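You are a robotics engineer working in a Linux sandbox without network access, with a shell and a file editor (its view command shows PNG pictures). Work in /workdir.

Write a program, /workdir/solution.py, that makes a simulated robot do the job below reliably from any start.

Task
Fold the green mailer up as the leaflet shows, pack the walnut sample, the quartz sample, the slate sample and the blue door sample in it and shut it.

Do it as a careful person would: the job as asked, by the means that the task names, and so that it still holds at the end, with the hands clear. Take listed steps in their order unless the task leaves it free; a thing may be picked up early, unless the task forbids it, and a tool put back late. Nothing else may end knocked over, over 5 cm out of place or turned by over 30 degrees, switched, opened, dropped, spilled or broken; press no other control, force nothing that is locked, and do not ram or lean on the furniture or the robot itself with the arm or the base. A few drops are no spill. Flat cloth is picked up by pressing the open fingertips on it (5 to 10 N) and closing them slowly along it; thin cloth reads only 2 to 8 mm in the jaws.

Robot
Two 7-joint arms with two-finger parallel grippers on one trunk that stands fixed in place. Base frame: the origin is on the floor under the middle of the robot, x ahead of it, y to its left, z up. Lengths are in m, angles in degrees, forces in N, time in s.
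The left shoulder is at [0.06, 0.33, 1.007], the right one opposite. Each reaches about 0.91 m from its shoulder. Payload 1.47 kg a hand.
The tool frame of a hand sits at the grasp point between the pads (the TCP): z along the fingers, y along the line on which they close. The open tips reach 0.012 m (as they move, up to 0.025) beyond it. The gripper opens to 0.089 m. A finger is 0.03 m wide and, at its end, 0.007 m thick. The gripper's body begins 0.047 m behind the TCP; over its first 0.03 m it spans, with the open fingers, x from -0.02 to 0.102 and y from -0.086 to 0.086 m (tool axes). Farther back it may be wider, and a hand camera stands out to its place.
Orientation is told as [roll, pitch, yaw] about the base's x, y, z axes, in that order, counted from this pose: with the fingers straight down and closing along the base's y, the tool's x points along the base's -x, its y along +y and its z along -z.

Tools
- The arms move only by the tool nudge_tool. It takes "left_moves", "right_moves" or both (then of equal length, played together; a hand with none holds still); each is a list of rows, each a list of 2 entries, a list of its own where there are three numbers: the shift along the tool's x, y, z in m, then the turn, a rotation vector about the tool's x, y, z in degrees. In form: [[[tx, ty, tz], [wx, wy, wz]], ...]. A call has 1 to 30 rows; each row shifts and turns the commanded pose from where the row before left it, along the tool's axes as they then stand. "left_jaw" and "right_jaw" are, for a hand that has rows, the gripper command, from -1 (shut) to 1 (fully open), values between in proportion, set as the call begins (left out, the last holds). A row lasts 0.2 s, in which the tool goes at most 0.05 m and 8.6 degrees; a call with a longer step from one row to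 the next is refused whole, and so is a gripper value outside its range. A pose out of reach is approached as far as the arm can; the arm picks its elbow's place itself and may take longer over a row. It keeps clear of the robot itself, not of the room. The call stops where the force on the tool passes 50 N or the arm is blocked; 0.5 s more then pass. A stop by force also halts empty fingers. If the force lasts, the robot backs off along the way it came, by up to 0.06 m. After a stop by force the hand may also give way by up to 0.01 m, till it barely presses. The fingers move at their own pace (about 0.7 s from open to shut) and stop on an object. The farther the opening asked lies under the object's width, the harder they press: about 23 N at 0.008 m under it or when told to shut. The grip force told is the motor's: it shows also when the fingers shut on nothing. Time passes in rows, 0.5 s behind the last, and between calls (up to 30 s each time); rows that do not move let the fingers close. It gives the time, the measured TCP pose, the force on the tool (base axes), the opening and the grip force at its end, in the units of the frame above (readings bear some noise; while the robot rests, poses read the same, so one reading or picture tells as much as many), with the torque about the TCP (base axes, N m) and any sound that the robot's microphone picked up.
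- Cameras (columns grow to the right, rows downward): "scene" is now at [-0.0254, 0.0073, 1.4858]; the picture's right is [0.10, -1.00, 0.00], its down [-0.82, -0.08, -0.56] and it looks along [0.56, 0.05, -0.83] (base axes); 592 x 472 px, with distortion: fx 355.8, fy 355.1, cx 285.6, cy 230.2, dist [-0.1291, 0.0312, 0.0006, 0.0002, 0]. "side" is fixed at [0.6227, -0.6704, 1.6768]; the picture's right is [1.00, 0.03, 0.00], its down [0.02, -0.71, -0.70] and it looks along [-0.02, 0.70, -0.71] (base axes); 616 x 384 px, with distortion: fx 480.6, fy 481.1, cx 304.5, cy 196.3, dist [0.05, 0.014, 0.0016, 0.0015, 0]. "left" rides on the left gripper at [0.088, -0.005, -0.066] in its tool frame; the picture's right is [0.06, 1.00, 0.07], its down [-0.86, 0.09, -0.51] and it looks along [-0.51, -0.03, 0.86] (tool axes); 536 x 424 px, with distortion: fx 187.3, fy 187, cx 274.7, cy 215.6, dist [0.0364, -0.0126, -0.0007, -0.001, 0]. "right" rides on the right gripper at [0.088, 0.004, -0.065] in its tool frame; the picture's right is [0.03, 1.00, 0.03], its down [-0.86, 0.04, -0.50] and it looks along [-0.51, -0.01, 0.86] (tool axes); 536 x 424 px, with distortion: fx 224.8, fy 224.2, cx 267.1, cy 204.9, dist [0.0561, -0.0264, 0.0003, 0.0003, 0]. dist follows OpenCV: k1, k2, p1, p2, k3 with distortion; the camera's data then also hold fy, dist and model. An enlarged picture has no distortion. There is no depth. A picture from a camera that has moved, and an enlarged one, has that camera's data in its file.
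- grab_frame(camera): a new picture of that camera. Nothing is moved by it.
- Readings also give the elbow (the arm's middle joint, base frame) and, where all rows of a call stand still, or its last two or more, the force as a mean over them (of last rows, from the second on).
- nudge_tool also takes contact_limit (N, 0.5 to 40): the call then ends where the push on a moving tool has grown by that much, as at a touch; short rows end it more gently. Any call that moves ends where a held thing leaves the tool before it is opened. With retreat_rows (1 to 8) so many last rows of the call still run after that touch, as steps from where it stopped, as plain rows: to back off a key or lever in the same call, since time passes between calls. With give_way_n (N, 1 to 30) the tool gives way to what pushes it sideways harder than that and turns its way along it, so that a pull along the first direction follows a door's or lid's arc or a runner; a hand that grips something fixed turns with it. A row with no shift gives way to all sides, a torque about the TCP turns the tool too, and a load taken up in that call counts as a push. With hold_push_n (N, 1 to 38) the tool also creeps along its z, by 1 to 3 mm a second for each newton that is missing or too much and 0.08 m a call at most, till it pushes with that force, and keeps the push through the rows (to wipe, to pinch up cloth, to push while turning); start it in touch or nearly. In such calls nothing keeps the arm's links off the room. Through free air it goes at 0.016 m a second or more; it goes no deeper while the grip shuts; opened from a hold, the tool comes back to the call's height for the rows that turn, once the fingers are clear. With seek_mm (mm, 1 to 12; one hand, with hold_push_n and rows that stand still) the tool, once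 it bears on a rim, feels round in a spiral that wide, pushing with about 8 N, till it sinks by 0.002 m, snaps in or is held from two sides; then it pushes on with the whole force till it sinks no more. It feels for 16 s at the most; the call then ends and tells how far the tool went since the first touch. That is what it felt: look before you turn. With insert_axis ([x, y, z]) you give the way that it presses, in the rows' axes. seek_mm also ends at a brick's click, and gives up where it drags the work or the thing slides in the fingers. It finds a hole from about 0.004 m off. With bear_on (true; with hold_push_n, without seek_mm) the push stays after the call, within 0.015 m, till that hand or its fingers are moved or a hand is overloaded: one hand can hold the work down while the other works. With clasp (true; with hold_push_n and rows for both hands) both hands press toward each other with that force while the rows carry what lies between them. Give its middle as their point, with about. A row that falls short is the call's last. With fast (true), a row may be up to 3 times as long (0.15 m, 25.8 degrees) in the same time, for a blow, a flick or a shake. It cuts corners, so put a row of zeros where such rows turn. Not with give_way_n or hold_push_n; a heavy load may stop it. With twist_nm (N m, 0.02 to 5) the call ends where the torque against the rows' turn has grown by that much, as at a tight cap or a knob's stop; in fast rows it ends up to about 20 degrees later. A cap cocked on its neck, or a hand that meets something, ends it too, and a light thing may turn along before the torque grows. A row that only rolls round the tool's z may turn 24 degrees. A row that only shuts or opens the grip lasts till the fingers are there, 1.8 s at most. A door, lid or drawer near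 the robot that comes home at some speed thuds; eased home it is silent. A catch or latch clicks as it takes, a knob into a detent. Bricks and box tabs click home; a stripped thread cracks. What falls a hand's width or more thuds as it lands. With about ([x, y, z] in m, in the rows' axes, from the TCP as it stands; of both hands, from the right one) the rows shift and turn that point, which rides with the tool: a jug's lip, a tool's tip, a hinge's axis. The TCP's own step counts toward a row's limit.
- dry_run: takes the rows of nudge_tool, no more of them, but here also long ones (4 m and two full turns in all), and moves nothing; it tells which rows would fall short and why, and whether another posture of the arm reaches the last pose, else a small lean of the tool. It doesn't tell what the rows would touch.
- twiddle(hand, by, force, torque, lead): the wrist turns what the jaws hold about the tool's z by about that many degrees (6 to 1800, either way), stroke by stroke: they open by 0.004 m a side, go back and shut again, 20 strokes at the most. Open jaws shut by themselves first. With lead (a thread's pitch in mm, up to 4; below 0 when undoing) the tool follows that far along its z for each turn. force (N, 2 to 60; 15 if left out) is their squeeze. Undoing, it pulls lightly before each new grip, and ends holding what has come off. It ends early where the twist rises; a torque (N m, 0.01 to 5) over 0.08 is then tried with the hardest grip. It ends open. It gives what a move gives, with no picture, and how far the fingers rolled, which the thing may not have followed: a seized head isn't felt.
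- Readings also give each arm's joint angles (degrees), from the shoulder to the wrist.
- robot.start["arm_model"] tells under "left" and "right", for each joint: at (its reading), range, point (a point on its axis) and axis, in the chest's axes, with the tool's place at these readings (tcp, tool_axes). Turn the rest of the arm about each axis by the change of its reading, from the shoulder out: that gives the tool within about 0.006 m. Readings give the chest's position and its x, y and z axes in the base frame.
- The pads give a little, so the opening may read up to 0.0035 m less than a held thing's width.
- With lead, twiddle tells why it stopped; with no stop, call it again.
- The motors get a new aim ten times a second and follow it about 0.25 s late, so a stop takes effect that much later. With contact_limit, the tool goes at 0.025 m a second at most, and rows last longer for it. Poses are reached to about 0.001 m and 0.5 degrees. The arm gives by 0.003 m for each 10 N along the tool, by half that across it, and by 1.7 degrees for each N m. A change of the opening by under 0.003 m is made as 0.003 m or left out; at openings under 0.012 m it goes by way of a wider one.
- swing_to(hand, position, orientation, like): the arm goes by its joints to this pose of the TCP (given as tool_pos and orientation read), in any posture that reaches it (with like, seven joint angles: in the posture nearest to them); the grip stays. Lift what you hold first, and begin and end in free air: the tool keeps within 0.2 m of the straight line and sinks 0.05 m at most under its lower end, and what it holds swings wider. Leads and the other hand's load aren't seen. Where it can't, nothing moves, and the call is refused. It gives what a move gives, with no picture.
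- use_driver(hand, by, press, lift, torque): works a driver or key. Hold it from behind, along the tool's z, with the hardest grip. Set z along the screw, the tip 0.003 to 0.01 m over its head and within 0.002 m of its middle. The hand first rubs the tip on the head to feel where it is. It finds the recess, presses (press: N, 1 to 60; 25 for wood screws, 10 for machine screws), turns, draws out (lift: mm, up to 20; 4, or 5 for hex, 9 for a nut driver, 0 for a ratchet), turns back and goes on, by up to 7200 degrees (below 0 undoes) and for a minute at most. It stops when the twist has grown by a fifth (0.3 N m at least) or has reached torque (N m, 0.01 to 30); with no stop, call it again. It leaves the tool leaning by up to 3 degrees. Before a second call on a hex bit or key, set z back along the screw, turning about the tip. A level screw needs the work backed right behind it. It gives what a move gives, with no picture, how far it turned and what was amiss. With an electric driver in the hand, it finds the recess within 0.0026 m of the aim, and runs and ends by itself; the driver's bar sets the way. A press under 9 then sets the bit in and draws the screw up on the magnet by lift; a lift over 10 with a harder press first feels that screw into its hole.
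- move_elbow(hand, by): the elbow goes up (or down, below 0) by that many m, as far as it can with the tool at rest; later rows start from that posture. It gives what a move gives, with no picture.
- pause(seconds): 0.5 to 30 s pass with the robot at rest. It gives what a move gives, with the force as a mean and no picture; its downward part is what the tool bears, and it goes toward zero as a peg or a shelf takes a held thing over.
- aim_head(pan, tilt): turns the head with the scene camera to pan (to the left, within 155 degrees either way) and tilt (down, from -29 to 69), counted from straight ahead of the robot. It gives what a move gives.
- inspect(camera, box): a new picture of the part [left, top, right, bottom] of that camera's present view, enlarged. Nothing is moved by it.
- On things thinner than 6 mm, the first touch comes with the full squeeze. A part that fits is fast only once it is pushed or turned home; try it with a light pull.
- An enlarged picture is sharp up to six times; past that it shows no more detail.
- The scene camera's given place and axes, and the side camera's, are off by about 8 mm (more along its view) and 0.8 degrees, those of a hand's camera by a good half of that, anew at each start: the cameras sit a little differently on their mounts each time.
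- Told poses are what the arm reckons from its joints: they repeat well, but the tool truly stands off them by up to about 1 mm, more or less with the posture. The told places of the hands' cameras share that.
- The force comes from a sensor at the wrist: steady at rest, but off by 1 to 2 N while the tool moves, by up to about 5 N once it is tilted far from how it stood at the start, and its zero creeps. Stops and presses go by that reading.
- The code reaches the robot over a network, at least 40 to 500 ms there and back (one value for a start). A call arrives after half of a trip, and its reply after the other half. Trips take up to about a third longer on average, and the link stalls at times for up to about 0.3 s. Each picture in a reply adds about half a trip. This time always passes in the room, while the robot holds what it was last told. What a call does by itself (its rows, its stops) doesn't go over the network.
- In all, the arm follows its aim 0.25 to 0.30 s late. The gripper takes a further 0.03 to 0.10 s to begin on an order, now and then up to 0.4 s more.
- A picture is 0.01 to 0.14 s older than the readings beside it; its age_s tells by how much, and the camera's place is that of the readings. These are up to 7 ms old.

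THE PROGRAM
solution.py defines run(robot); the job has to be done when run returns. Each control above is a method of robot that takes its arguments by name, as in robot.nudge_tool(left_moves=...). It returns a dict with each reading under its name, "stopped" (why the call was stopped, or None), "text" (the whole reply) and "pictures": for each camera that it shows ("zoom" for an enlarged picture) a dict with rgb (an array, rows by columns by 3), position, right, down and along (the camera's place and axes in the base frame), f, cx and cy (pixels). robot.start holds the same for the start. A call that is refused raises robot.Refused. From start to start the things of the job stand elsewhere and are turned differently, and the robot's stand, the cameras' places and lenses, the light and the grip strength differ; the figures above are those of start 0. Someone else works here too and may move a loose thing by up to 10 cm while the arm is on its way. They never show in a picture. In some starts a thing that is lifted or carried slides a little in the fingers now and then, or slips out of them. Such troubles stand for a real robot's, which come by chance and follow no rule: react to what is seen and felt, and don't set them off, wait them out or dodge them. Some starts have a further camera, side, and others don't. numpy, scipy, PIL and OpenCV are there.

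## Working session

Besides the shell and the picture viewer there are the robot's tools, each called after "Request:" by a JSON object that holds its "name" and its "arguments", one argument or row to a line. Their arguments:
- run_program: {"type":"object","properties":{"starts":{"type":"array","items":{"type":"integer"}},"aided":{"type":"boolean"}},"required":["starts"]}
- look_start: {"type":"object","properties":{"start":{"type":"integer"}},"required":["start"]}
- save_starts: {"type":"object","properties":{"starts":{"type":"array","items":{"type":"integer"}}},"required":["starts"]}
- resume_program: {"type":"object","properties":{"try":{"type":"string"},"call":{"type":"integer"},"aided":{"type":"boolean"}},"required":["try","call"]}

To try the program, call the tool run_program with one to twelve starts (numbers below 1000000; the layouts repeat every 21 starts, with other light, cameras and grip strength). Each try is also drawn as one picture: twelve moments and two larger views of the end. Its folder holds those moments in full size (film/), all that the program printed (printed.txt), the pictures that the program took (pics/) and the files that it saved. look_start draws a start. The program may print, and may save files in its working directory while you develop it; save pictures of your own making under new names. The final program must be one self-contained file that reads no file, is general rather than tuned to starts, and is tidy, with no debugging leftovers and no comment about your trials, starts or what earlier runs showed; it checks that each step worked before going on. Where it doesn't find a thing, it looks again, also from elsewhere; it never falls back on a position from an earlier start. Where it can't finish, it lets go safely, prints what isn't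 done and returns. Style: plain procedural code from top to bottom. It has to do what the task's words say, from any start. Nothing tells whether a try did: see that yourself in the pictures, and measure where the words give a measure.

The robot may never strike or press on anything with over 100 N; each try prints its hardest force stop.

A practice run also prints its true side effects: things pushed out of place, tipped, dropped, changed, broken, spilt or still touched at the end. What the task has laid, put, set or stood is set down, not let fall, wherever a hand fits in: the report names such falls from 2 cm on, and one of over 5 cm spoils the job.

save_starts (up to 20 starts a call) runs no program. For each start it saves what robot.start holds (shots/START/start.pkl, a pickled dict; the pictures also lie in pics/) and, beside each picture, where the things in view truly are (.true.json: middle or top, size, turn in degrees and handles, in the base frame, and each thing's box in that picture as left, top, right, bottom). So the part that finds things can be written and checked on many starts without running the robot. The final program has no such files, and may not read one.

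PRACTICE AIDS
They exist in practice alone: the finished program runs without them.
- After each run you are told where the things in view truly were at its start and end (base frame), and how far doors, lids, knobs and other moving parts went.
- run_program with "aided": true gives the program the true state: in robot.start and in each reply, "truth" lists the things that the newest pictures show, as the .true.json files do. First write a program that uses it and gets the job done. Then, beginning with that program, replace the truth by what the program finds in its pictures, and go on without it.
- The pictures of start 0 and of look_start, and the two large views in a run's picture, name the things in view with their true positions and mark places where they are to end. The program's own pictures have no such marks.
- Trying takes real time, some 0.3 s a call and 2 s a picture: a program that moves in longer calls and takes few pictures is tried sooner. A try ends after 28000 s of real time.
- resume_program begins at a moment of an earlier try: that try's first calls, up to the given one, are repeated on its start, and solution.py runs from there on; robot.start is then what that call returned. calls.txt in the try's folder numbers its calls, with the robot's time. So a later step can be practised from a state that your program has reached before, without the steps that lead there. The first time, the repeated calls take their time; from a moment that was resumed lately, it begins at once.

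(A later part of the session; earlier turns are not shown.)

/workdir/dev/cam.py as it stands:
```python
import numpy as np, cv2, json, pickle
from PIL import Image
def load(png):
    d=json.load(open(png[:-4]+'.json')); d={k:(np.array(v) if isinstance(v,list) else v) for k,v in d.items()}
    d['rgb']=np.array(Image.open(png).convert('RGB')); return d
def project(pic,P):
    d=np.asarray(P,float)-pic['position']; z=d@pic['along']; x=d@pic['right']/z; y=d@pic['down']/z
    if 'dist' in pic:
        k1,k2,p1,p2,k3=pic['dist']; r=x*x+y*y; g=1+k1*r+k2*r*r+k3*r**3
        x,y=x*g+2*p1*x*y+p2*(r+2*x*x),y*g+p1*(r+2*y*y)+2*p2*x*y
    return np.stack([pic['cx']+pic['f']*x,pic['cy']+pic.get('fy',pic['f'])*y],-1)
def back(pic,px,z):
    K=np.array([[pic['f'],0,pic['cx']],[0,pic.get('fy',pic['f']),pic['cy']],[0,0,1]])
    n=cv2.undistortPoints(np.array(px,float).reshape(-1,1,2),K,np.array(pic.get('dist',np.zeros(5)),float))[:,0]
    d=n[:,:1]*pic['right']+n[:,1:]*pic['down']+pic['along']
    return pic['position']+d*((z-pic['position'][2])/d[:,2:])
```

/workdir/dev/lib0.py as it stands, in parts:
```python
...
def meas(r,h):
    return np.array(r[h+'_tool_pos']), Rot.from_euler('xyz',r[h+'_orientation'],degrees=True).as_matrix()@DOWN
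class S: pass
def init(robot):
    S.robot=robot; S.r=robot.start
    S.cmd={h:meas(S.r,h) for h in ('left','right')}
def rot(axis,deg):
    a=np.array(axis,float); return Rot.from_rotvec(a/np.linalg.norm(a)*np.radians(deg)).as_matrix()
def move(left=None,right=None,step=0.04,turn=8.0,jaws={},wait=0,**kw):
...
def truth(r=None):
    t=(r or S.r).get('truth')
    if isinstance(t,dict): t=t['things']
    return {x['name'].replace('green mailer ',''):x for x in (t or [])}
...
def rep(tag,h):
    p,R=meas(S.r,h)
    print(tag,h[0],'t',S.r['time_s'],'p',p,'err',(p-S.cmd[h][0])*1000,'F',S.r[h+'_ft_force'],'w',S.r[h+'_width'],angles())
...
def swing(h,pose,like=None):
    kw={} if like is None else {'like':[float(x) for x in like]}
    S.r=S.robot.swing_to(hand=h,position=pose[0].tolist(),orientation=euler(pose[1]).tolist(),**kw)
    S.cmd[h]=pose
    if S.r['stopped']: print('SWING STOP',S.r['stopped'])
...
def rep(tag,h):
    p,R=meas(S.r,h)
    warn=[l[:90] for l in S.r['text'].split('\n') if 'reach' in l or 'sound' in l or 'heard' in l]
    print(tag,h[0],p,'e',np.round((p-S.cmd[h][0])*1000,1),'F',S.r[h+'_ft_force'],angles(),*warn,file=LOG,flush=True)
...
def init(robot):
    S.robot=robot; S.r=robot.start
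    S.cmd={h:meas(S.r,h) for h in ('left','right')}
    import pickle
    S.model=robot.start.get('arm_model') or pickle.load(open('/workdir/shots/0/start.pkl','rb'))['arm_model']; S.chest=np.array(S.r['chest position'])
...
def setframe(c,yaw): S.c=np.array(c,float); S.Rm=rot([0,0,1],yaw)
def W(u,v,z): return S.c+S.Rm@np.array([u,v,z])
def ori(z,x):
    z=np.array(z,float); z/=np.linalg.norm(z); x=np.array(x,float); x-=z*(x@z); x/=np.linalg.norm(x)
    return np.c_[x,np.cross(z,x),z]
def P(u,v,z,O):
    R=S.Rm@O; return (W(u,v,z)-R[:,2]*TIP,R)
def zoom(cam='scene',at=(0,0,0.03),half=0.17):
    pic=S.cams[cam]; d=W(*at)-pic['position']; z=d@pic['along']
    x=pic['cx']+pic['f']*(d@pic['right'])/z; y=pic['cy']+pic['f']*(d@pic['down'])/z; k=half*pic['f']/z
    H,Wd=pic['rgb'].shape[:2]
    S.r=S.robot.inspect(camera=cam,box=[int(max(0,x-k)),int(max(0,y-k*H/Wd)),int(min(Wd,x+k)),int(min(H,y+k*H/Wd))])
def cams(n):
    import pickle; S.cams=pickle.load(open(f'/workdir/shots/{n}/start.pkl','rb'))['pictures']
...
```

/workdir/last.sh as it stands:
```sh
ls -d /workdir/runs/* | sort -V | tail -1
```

View /tmp/m.png

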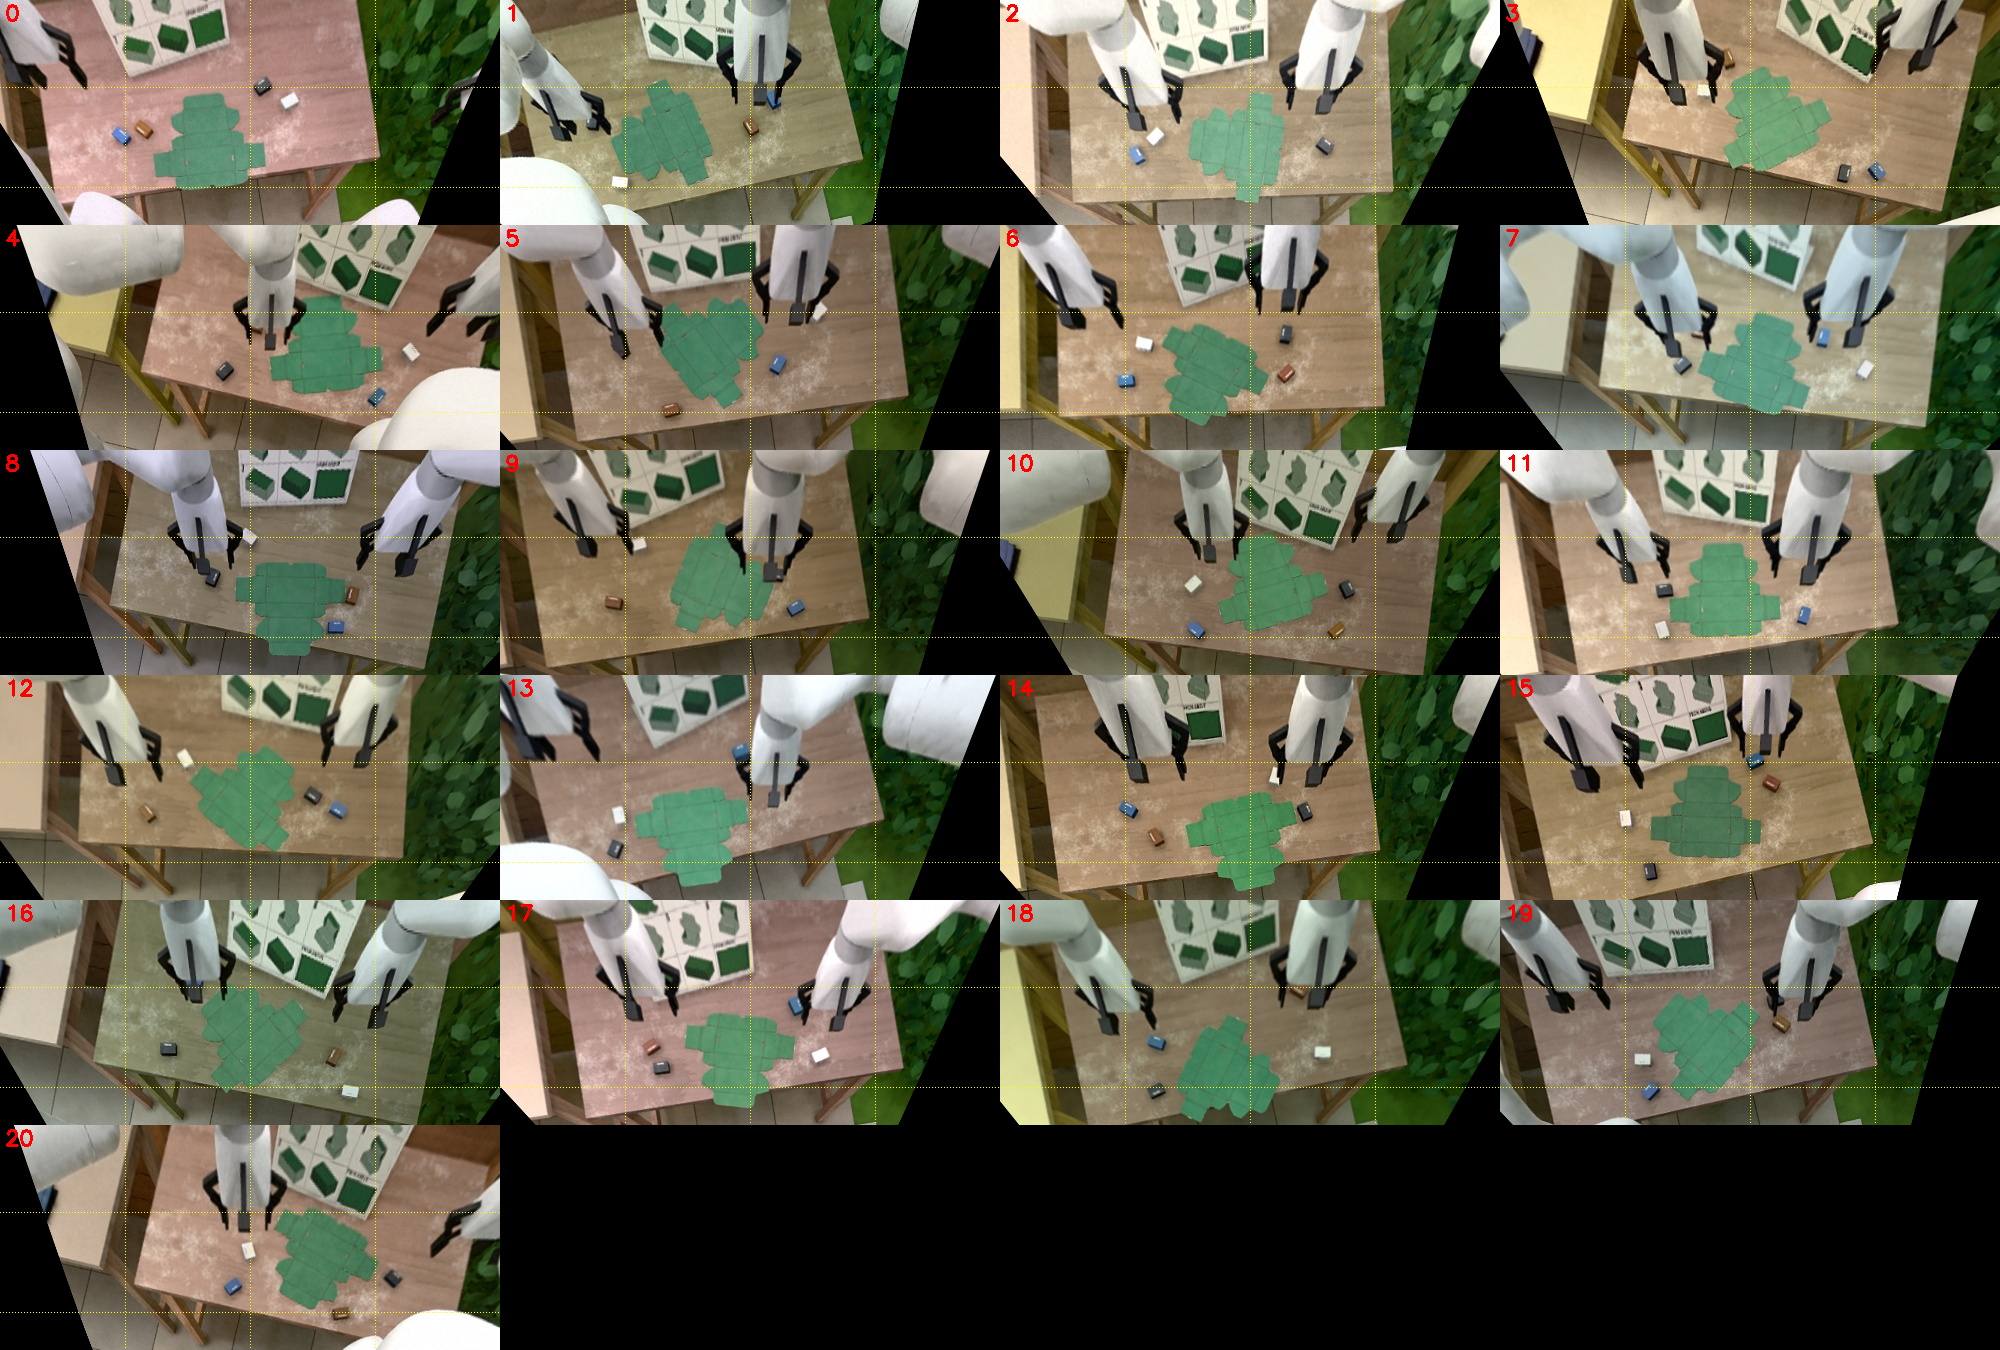

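```bash
cd /workdir
cat > dev/geo.py <<'E'
import json,glob,numpy as np
np.set_printoptions(precision=2,suppress=True)
D=[]
for s in range(40):
    T={}
    for f in glob.glob(f'../shots/{s}/pics/*.true.json'):
        for t in json.load(open(f))['things']:
            if 'mailer' in t['name']:
                n=t['name'].replace('green mailer','').strip()
                for k in ('centre','pivot','top'):
                    if k in t: T[n+':'+k]=np.array(t[k])
                if 'handles' in t: T[n+':h']=np.array(t['handles'][0])
                if n=='': yaw=np.radians(t['yaw'])
    D.append([T,T[':centre'].copy(),yaw])
R=lambda a:np.array([[np.cos(a),-np.sin(a),0],[np.sin(a),np.cos(a),0],[0,0,1]])
for it in range(10):
    M={}
    for T,c,y in D:
        for k,p in T.items(): M.setdefault(k,[]).append(R(y).T@(p-c))
    N={k:len(v) for k,v in M.items()}; SD={k:np.std(v,0) for k,v in M.items()}; M={k:np.mean(v,0) for k,v in M.items()}
    a=np.arctan2(*(M['lid:centre']-M['front wall:centre'])[:2]); M={k:R(a)@(v-M[':centre']) for k,v in M.items()}
    for d in D:
        A=np.array([M[k] for k in d[0]]);B=np.array(list(d[0].values()));a=A-A.mean(0);b=B-B.mean(0)
        d[2]=np.arctan2((a[:,0]*b[:,1]-a[:,1]*b[:,0]).sum(),(a[:,:2]*b[:,:2]).sum()); d[1]=B.mean(0)-R(d[2])@A.mean(0)
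for k in sorted(M): print(k,M[k]*1000,N[k],SD[k].max()*1000//0.1/10)
E
cd dev; python3 geo.py
cat > e5.py <<'E'
def run(robot):
    init(robot); cams(0)
    setframe([0.51,0.157,0.7438],-84.2)
    zoom('scene',(0,0.07,0),0.27)
    O=ori([0,0,-1],[0,1,0])
    swing('left',P(0,0,0.15,O),[0,0,0,110,0,60,0])
    O2=rot([1,0,0],30)@O
    for u,v in ((-0.1,0.0),(-0.07,0.16)):
        R=S.Rm@O2
        move(left=(W(u,v,0.26)-R@[0.088,0,-0.066],R),jaws={'left':1})
        robot.inspect(camera='left',box=[160,120,390,302])
    move(left=[P(0,0,0.1,O),P(0,0,0.0,O)])
    def mark(t):
        T=truth(); d=np.array(T['back wall']['axis']) if 0 else 0
        rep(t+' M%s ori%s'%(S.r['left_moment'],S.r['left_orientation']),'left')
    move(left=S.cmd['left'],wait=6,hold_push_n=6); mark('press'); S.cmd['left']=meas(S.r,'left')
    p,R=S.cmd['left']; move(left=(p+[0.03,-0.06,0],R),step=0.008,hold_push_n=6); mark('drag'); S.cmd['left']=meas(S.r,'left')
    p,R=S.cmd['left']; move(left=(p,rot([0,0,1],20)@R),turn=4,hold_push_n=6); mark('rot +20'); S.cmd['left']=meas(S.r,'left')
    p,R=S.cmd['left']; move(left=(p,rot([0,0,1],-30)@R),turn=6,hold_push_n=12); mark('rot -30'); S.cmd['left']=meas(S.r,'left')
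    p,R=S.cmd['left']; move(left=(p+[0,0,0.02],R)); mark('up')
    move(left=[P(-0.3,-0.04,0.02,O),P(-0.3,-0.04,-0.005,O)])
    move(left=S.cmd['left'],wait=6,hold_push_n=10); mark('press table'); S.cmd['left']=meas(S.r,'left')
    p,R=S.cmd['left']; move(left=(p+[0.0,-0.02,0],R),step=0.003,hold_push_n=10); mark('drag table')
E
cd ..; cat dev/lib0.py dev/e5.py > solution.py
```

```text
:centre [0. 0. 0.] 40 0.3
back wall:centre [ 0.06 80.82  0.  ] 23 0.2
back wall:pivot [ 0.04 51.5   0.  ] 23 0.3
front wall:centre [  0.08 -80.01  -0.  ] 24 0.2
front wall:pivot [  0.13 -51.3   -0.  ] 24 0.2
inside:top [0.21 4.03 1.48] 40 0.4
left back ear:centre [-117.34   79.22    0.  ] 26 0.2
left back ear:h [-134.33   75.41    0.  ] 26 0.3
left back ear:pivot [-94.82  81.34   0.  ] 26 0.2
left front ear:centre [-117.26  -78.92    0.  ] 25 0.2
left front ear:h [-134.17  -75.12    0.  ] 25 0.3
left front ear:pivot [-94.79 -81.15   0.  ] 25 0.2
left inner wall:centre [-191.26    0.12    0.  ] 30 0.2
left inner wall:h [-212.18    0.05    0.  ] 30 0.2
left inner wall:pivot [-163.16    0.13    0.  ] 30 0.2
left lid wing:centre [-107.96  159.77    0.  ] 22 0.2
left lid wing:h [-128.    170.01    0.  ] 22 0.3
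left lid wing:pivot [-86.96 157.88   0.  ] 22 0.2
left outer wall:centre [-127.34    0.03    0.  ] 31 0.3
left outer wall:pivot [-98.31   0.06   0.  ] 31 0.2
left wall top:centre [-159.84    0.07    0.  ] 30 0.3
left wall top:pivot [-156.09    0.15    0.  ] 30 0.2
lid:centre [  0.08 159.71  -0.  ] 25 0.2
lid:pivot [  0.03 109.54  -0.  ] 25 0.3
right back ear:centre [117.34  79.25  -0.  ] 26 0.3
right back ear:h [134.52  75.61  -0.  ] 26 0.2
right back ear:pivot [95.02 81.34 -0.  ] 26 0.2
right front ear:centre [117.51 -78.86  -0.  ] 25 0.2
right front ear:h [134.52 -75.16  -0.  ] 25 0.3
right front ear:pivot [ 95.21 -81.1   -0.  ] 25 0.2
right inner wall:centre [191.33   0.42  -0.  ] 26 0.3
right inner wall:h [212.33   0.41  -0.  ] 26 0.2
right inner wall:pivot [163.11   0.13  -0.  ] 26 0.2
right lid wing:centre [108.33 159.96   0.  ] 17 0.2
right lid wing:h [127.96 170.34   0.  ] 17 0.2
right lid wing:pivot [ 87.09 158.08   0.  ] 17 0.2
right outer wall:centre [127.52   0.14  -0.  ] 24 0.3
right outer wall:pivot [98.37  0.07 -0.  ] 24 0.2
right wall top:centre [159.98   0.04  -0.  ] 24 0.2
right wall top:pivot [156.23   0.2   -0.  ] 24 0.2
tuck flap:centre [  0.06 234.85  -0.  ] 17 0.2
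tuck flap:h [ -0.02 252.3   -0.  ] 17 0.3
tuck flap:pivot [ -0.08 209.2   -0.  ] 17 0.2
```

Request:
{"name": "run_program", "arguments": {
  "starts": [0],
  "aided": true
}}

```text
start 0: the program ran to its end; ended at 27 s after 15 calls; force stops 0; side effects: none; picture: runs/017_start0/film.png
truly, at the start (base frame, m): green mailer middle [0.51, 0.157, 0.746], turned -84.0 degrees; walnut sample middle [0.625, 0.413, 0.752], turned -129.0 degrees; green mailer inside top [0.514, 0.157, 0.747], turned -84.0 degrees; quartz sample middle [0.732, -0.159, 0.752], turned -62.0 degrees; slate sample middle [0.794, -0.055, 0.752], turned 124.0 degrees; blue door sample middle [0.599, 0.499, 0.752], turned 50.0 degrees; green mailer left inner wall middle [0.491, 0.347, 0.746], turned to 0.0 degrees (shut 90.0, open 0.0); green mailer left wall top middle [0.494, 0.316, 0.746], turned to -0.0 degrees (shut 90.0, open 0.0); green mailer left outer wall middle [0.497, 0.284, 0.746], turned to -0.0 degrees (shut 90.0, open 0.0); green mailer left back ear middle [0.577, 0.281, 0.746], turned to 0.0 degrees (shut 90.0, open 0.0); green mailer left front ear middle [0.42, 0.266, 0.746], turned to -0.0 degrees (shut 90.0, open 0.0); green mailer left lid wing middle [0.658, 0.28, 0.746], turned to 0.0 degrees (shut 90.0, open 0.0); green mailer back wall middle [0.59, 0.165, 0.746], turned to -0.0 degrees (shut 90.0, open 0.0); green mailer front wall middle [0.43, 0.149, 0.746], turned to -0.0 degrees (shut 90.0, open 0.0); green mailer lid middle [0.669, 0.173, 0.746], turned to -0.0 degrees (shut 90.0, open 0.0)
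truly, at the end (base frame, m): green mailer middle [0.531, 0.113, 0.746], turned -83.0 degrees; walnut sample middle [0.625, 0.413, 0.752], turned -129.0 degrees; green mailer inside top [0.535, 0.114, 0.747], turned -83.0 degrees; quartz sample middle [0.732, -0.159, 0.752], turned -62.0 degrees; slate sample middle [0.794, -0.055, 0.752], turned 124.0 degrees; blue door sample middle [0.599, 0.499, 0.752], turned 50.0 degrees; green mailer left inner wall middle [0.506, 0.303, 0.746], turned to -0.0 degrees (shut 90.0, open 0.0); green mailer left wall top middle [0.51, 0.272, 0.746], turned to 0.0 degrees (shut 90.0, open 0.0); green mailer left outer wall middle [0.514, 0.24, 0.746], turned to 0.0 degrees (shut 90.0, open 0.0); green mailer left front ear middle [0.437, 0.22, 0.746], turned to 0.0 degrees (shut 90.0, open 0.0); green mailer left back ear middle [0.594, 0.24, 0.746], turned to 0.0 degrees (shut 90.0, open 0.0); green mailer left lid wing middle [0.675, 0.241, 0.746], turned to 0.0 degrees (shut 90.0, open 0.0); green mailer front wall middle [0.451, 0.103, 0.746], turned to 0.0 degrees (shut 90.0, open 0.0); green mailer back wall middle [0.611, 0.124, 0.746], turned to -0.0 degrees (shut 90.0, open 0.0); green mailer lid middle [0.689, 0.134, 0.746], turned to 0.0 degrees (shut 90.0, open 0.0); green mailer tuck flap middle [0.764, 0.144, 0.746], turned to -0.0 degrees (shut 90.0, open 0.0)
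truly, parts that move: green mailer left inner wall turns from 90 (shut) to 0 (open) degrees: 0 at the start, 0 to 0 on the way, -0 at the end; green mailer left wall top turns from 90 (shut) to 0 (open) degrees: -0 at the start, -0 to -0 on the way, 0 at the end; green mailer left outer wall turns from 90 (shut) to 0 (open) degrees: -0 at the start, -0 to -0 on the way, 0 at the end; green mailer left back ear turns from 90 (shut) to 0 (open) degrees: 0 at the start, 0 to 0 on the way, 0 at the end; green mailer left front ear turns from 90 (shut) to 0 (open) degrees: -0 at the start, -0 to -0 on the way, 0 at the end; green mailer left lid wing turns from 90 (shut) to 0 (open) degrees: 0 at the start, 0 to 0 on the way, 0 at the end; green mailer back wall turns from 90 (shut) to 0 (open) degrees: -0 at the start, -0 to -0 on the way, -0 at the end; green mailer front wall turns from 90 (shut) to 0 (open) degrees: -0 at the start, -0 to -0 on the way, 0 at the end
```

```bash
cd /workdir && D=$(bash last.sh); cat $D/log.txt; ls $D/pics
```

```text
press M[-0.06, 0.17, -0.01] ori[0.0, 0.2, -174.0] l [ 0.2  0.2 -9.2] e [ 0.2  0.1 -9.2] F [-1.5 -2.   6.7]  |[0.51, 0.157, 0.746] -84 0
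drag M[0.12, 0.05, 0.01] ori[0.0, 0.1, -174.1] l [62.6 23.6 -9.3] e [-0.3 -0.3 -0.1] F [-1.2 -0.9  4.4]  |[0.535, 0.114, 0.746] -82 0
rot +20 M[0.12, 0.03, -0.16] ori[0.0, 0.1, -154.5] l [63.4 24.8 -9.4] e [ 0.8  1.1 -0.1] F [-0.1  0.6  5.7]  |[0.533, 0.112, 0.746] -82 0
rot -30 M[-0.13, 0.07, 0.21] ori[0.3, 0.3, 176.1] l [ 66.   25.7 -10.3] e [ 2.4  0.9 -0.9] F [1.7 1.4 8.4]  |[0.531, 0.113, 0.746] -83 0
up M[0.03, -0.01, 0.01] ori[-0.1, 0.1, 175.8] l [63.1 22.8  3.9] e [-2.7 -2.8 -5.8] F [ 0.2 -0.   0.4]  |[0.531, 0.113, 0.746] -83 0
press table M[-0.05, -0.07, -0.04] ori[0.0, -0.1, -174.6] l [-303.3  -40.5  -12.1] e [-3.3 -0.5 -7.1] F [ 0.8 -4.6 10.2]  |[0.531, 0.113, 0.746] -83 0
drag table M[0.35, 0.03, -0.04] ori[-0.8, 0.0, -174.4] l [-287.6  -39.7  -12.9] e [-3.8  2.8 -0.8] F [-4.4 -0.3  8.2]  |[0.531, 0.113, 0.746] -83 0
000_left.json
000_left.png
000_right.json
000_right.png
000_scene.json
000_scene.png
000_side.json
000_side.png
001_zoom.json
001_zoom.png
005_zoom.json
005_zoom.png
007_zoom.json
007_zoom.png
```

```bash
cd /workdir
cd dev; cat > rect.py <<'E'
from cam import *
a=np.radians(-84.2); R=np.array([[np.cos(a),-np.sin(a),0],[np.sin(a),np.cos(a),0],[0,0,1]])
out=[]
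for f,(u0,u1,v0,v1) in (('005',(-240,20,-120,120)),('007',(-160,20,40,280))):
    p=load(f'../runs/017_start0/pics/{f}_zoom.png')
    k=4
    U,V=np.meshgrid(np.arange(u0*k,u1*k)/k,np.arange(v1*k,v0*k,-1)/k)
    q=project(p,np.stack([U,V,U*0+3],-1)/1000@R.T+[0.51,0.157,0.744]).astype(np.float32)
    im=cv2.remap(p['rgb'],q[...,0],q[...,1],cv2.INTER_CUBIC)
    for u in range(u0,u1,10):
        for v in range(v0,v1,10):
            cv2.circle(im,((u-u0)*k,(v1-v)*k),2 if u%50==0 and v%50==0 else 1,(255,255,0) if u%50==0 and v%50==0 else (0,0,120),-1)
            if u%50==0 and v%50==0: cv2.putText(im,f'{u},{v}',((u-u0)*k+3,(v1-v)*k-3),0,0.35,(255,255,0),1)
    out.append(im)
Image.fromarray(np.hstack(out)).save('/tmp/m.png')
E
python3 rect.py
```

```text
(no output)
```

View /tmp/m.png

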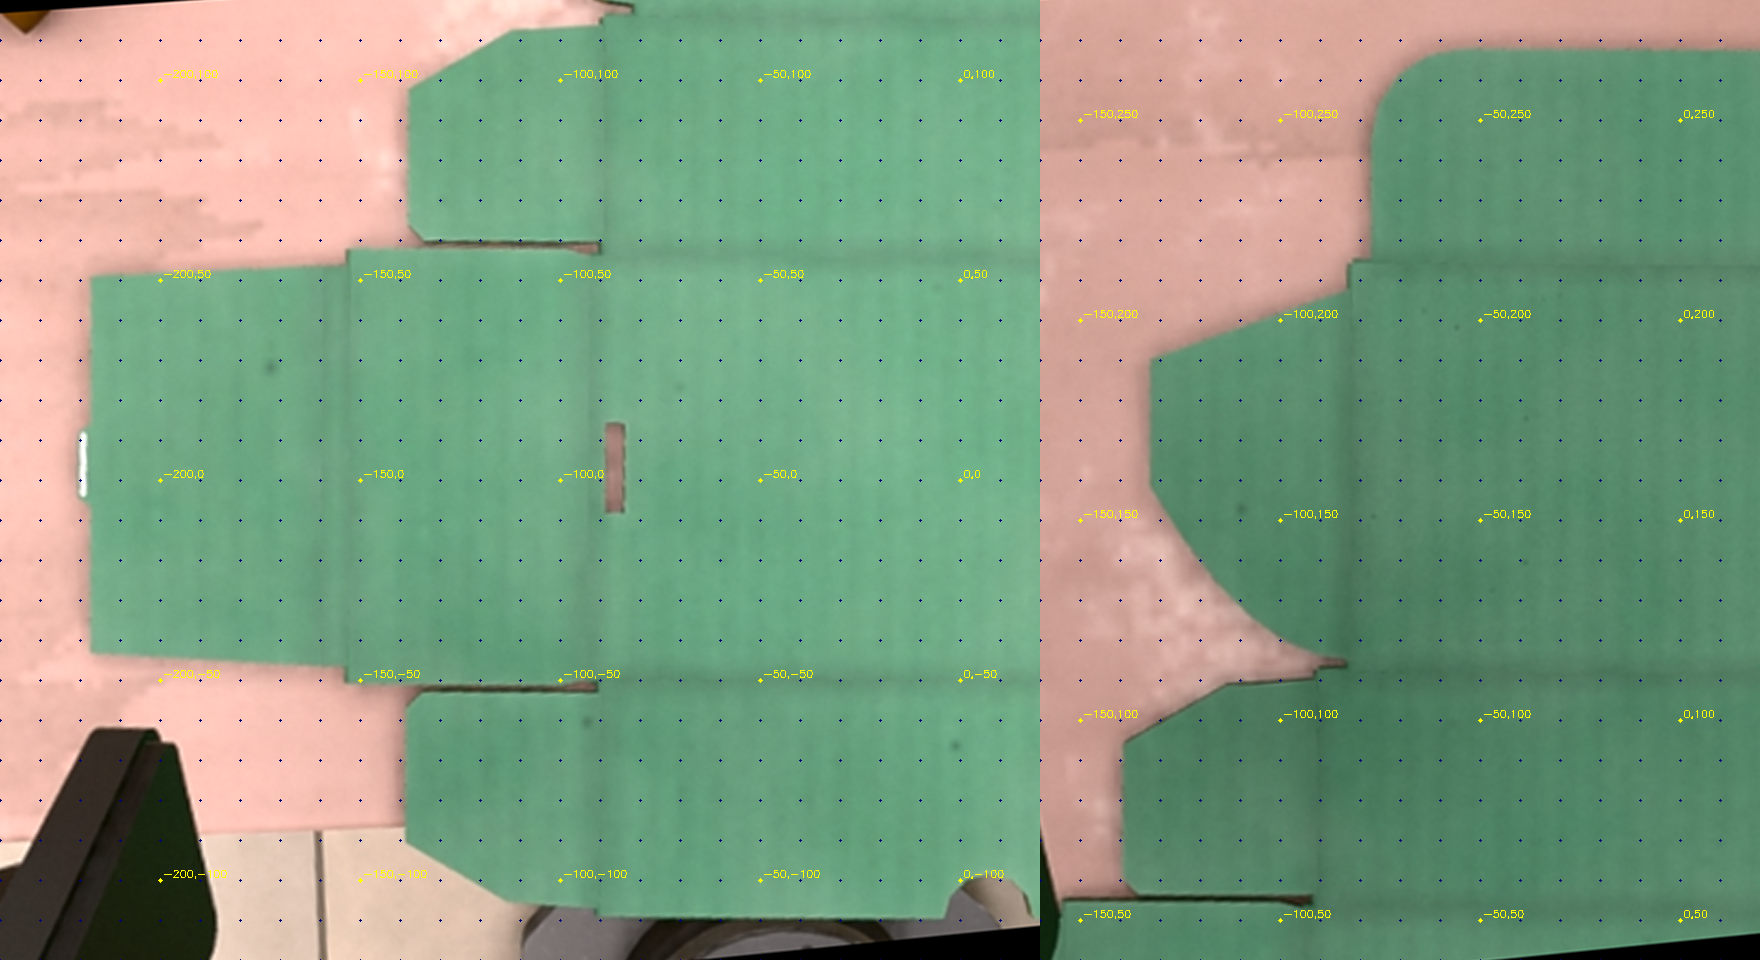

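```bash
cd /workdir && ls dev runs && cat dev/lib0.py
```

```text
dev:
cam.py
e1.py
e2.py
e3.py
e4.py
e5.py
geo.py
lib0.py
rect.py
survey.py

runs:
003_start0
004_start0
005_start0
006_start0
007_start0
008_start0
009_start0
010_start0
011_start0
012_start0
013_start0
014_start0
015_start0
016_start0
017_start0
import numpy as np
from scipy.spatial.transform import Rotation as Rot
np.set_printoptions(precision=4,suppress=True,linewidth=200)
DOWN=np.diag([-1.,1.,-1.])
def meas(r,h):
    return np.array(r[h+'_tool_pos']), Rot.from_euler('xyz',r[h+'_orientation'],degrees=True).as_matrix()@DOWN
class S: pass
def init(robot):
    S.robot=robot; S.r=robot.start
    S.cmd={h:meas(S.r,h) for h in ('left','right')}
def rot(axis,deg):
    a=np.array(axis,float); return Rot.from_rotvec(a/np.linalg.norm(a)*np.radians(deg)).as_matrix()
def move(left=None,right=None,step=0.04,turn=8.0,jaws={},wait=0,**kw):
    paths={h:(p if isinstance(p,list) else [p]) for h,p in (('left',left),('right',right)) if p is not None}
    n=max(len(p) for p in paths.values())
    seq={h:[S.cmd[h]] for h in paths}
    for i in range(n):
        k=1
        for h,p in paths.items():
            a=seq[h][-1]; b=p[min(i,len(p)-1)]
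            k=max(k,int(np.ceil(np.linalg.norm(b[0]-a[0])/step-1e-6)),int(np.ceil(np.degrees(Rot.from_matrix(a[1].T@b[1]).magnitude())/turn-1e-6)))
        for h,p in paths.items():
            a=seq[h][-1]; b=p[min(i,len(p)-1)]
            w=Rot.from_matrix(a[1].T@b[1]).as_rotvec()
            for j in range(1,k+1):
                seq[h].append((a[0]+(b[0]-a[0])*j/k,a[1]@Rot.from_rotvec(w*j/k).as_matrix()))
    for h in seq: seq[h]+= [seq[h][-1]]*wait
    N=len(next(iter(seq.values())))-1
    for s in range(0,N,30):
        args=dict(kw)
        for h in seq:
            q=seq[h][s:s+31]
            args[h+'_moves']=[[(a[1].T@(b[0]-a[0])).tolist(),np.degrees(Rot.from_matrix(a[1].T@b[1]).as_rotvec()).tolist()] for a,b in zip(q,q[1:])]
            if h in jaws: args[h+'_jaw']=jaws[h]
            S.cmd[h]=q[-1]
        S.r=S.robot.nudge_tool(**args)
        if S.r['stopped']:
            'as was asked' in S.r['stopped'] or print('STOP',S.r['stopped'])
            for h in seq: S.cmd[h]=meas(S.r,h)
            break
    return S.r
def truth(r=None):
    t=(r or S.r).get('truth')
    if isinstance(t,dict): t=t['things']
    return {x['name'].replace('green mailer ',''):x for x in (t or [])}
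def angles():
    T=truth()
    return ' '.join(f"{k.replace('left ','L')}={v['now']}" for k,v in T.items() if 'now' in v)+' | '+(str((T['green mailer']['centre'],T['green mailer']['yaw'],T['green mailer']['tilt'])) if 'green mailer' in T else '')
def rep(tag,h):
    p,R=meas(S.r,h)
    print(tag,h[0],'t',S.r['time_s'],'p',p,'err',(p-S.cmd[h][0])*1000,'F',S.r[h+'_ft_force'],'w',S.r[h+'_width'],angles())
def fk(h,q):
    m=S.model[h]; R=np.eye(3); t=np.zeros(3); ax=[]; pt=[]
    for i in range(7):
        a=np.array(m['axis'][i]); p=np.array(m['point'][i])
        ax.append(R@a); pt.append(R@p+t+S.chest)
        Ri=rot(a,q[i]-m['at'][i]); t=t+R@(p-Ri@p); R=R@Ri
    return R@np.array(m['tcp'])+t+S.chest, R@np.array(m['tool_axes']).T, np.array(ax), np.array(pt)
def ik(h,pose,q0,pull=None,n=60):
    q=np.array(q0,float); rg=np.array(S.model[h]['range'])
    for it in range(n):
        p,R,ax,pt=fk(h,q)
        e=np.r_[pose[0]-p,0.3*Rot.from_matrix(pose[1]@R.T).as_rotvec()]
        J=np.vstack([np.cross(ax,p-pt).T,0.3*ax.T])
        Ji=J.T@np.linalg.inv(J@J.T+1e-4*np.eye(6))
        d=Ji@e
        if pull is not None and it<n-10: d+=0.3*(np.eye(7)-Ji@J)@np.radians(pull-q)
        d=np.degrees(d); d*=min(1,20/(np.abs(d).max()+1e-9))
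        q=np.clip(q+d,rg[:,0]+2,rg[:,1]-2)
    return q,np.linalg.norm(e)
def euler(R): return Rot.from_matrix(R@DOWN).as_euler('xyz',degrees=True)
def swing(h,pose,like=None):
    kw={} if like is None else {'like':[float(x) for x in like]}
    S.r=S.robot.swing_to(hand=h,position=pose[0].tolist(),orientation=euler(pose[1]).tolist(),**kw)
    S.cmd[h]=pose
    if S.r['stopped']: print('SWING STOP',S.r['stopped'])
SHORT={'left ':'L','right ':'R','inner wall':'in','wall top':'top','outer wall':'out','back ear':'be','front ear':'fe','lid wing':'wg','back wall':'B','front wall':'F'}
def angles():
    T=truth(); o=[]
    for k,v in sorted(T.items()):
        if 'now' in v:
            for a,b in SHORT.items(): k=k.replace(a,b)
            if abs(v['now'])>0.4: o.append(f"{k}={v['now']:g}")
    m=T.get('green mailer')
    return ' '.join(o)+(f" |{m['centre']} {m['yaw']:g} {m['tilt']:g}" if m else '')
def rep(tag,h):
    p,R=meas(S.r,h)
    warn=[l[:90] for l in S.r['text'].split('\n') if 'reach' in l or 'sound' in l or 'heard' in l]
    print(tag,h[0],p,'e',np.round((p-S.cmd[h][0])*1000,1),'F',S.r[h+'_ft_force'],angles(),*warn,file=LOG,flush=True)
LOG=open('log.txt','w')
def init(robot):
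    S.robot=robot; S.r=robot.start
    S.cmd={h:meas(S.r,h) for h in ('left','right')}
    import pickle
    S.model=robot.start.get('arm_model') or pickle.load(open('/workdir/shots/0/start.pkl','rb'))['arm_model']; S.chest=np.array(S.r['chest position'])
TIP=0.0245
def setframe(c,yaw): S.c=np.array(c,float); S.Rm=rot([0,0,1],yaw)
def W(u,v,z): return S.c+S.Rm@np.array([u,v,z])
def ori(z,x):
    z=np.array(z,float); z/=np.linalg.norm(z); x=np.array(x,float); x-=z*(x@z); x/=np.linalg.norm(x)
    return np.c_[x,np.cross(z,x),z]
def P(u,v,z,O):
    R=S.Rm@O; return (W(u,v,z)-R[:,2]*TIP,R)
def zoom(cam='scene',at=(0,0,0.03),half=0.17):
    pic=S.cams[cam]; d=W(*at)-pic['position']; z=d@pic['along']
    x=pic['cx']+pic['f']*(d@pic['right'])/z; y=pic['cy']+pic['f']*(d@pic['down'])/z; k=half*pic['f']/z
    H,Wd=pic['rgb'].shape[:2]
    S.r=S.robot.inspect(camera=cam,box=[int(max(0,x-k)),int(max(0,y-k*H/Wd)),int(min(Wd,x+k)),int(min(H,y+k*H/Wd))])
def cams(n):
    import pickle; S.cams=pickle.load(open(f'/workdir/shots/{n}/start.pkl','rb'))['pictures']
def rep(tag,h):
    p,R=meas(S.r,h)
    warn=[l[:130] for l in S.r['text'].split('\n') if not any(l.startswith(k) for k in ('time_s','left_','right_','chest','head','left joints','right joints')) and 'times;' not in l and 'as was asked' not in l]
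    print(tag,h[0],np.round(S.Rm.T@(p+R[:,2]*TIP-S.c)*1000,1),'e',np.round(S.Rm.T@(p-S.cmd[h][0])*1000,1),'F',np.round(S.Rm.T@S.r[h+'_ft_force'],1),angles(),*warn,file=LOG,flush=True)
def pause(t): S.r=S.robot.pause(seconds=t)
```

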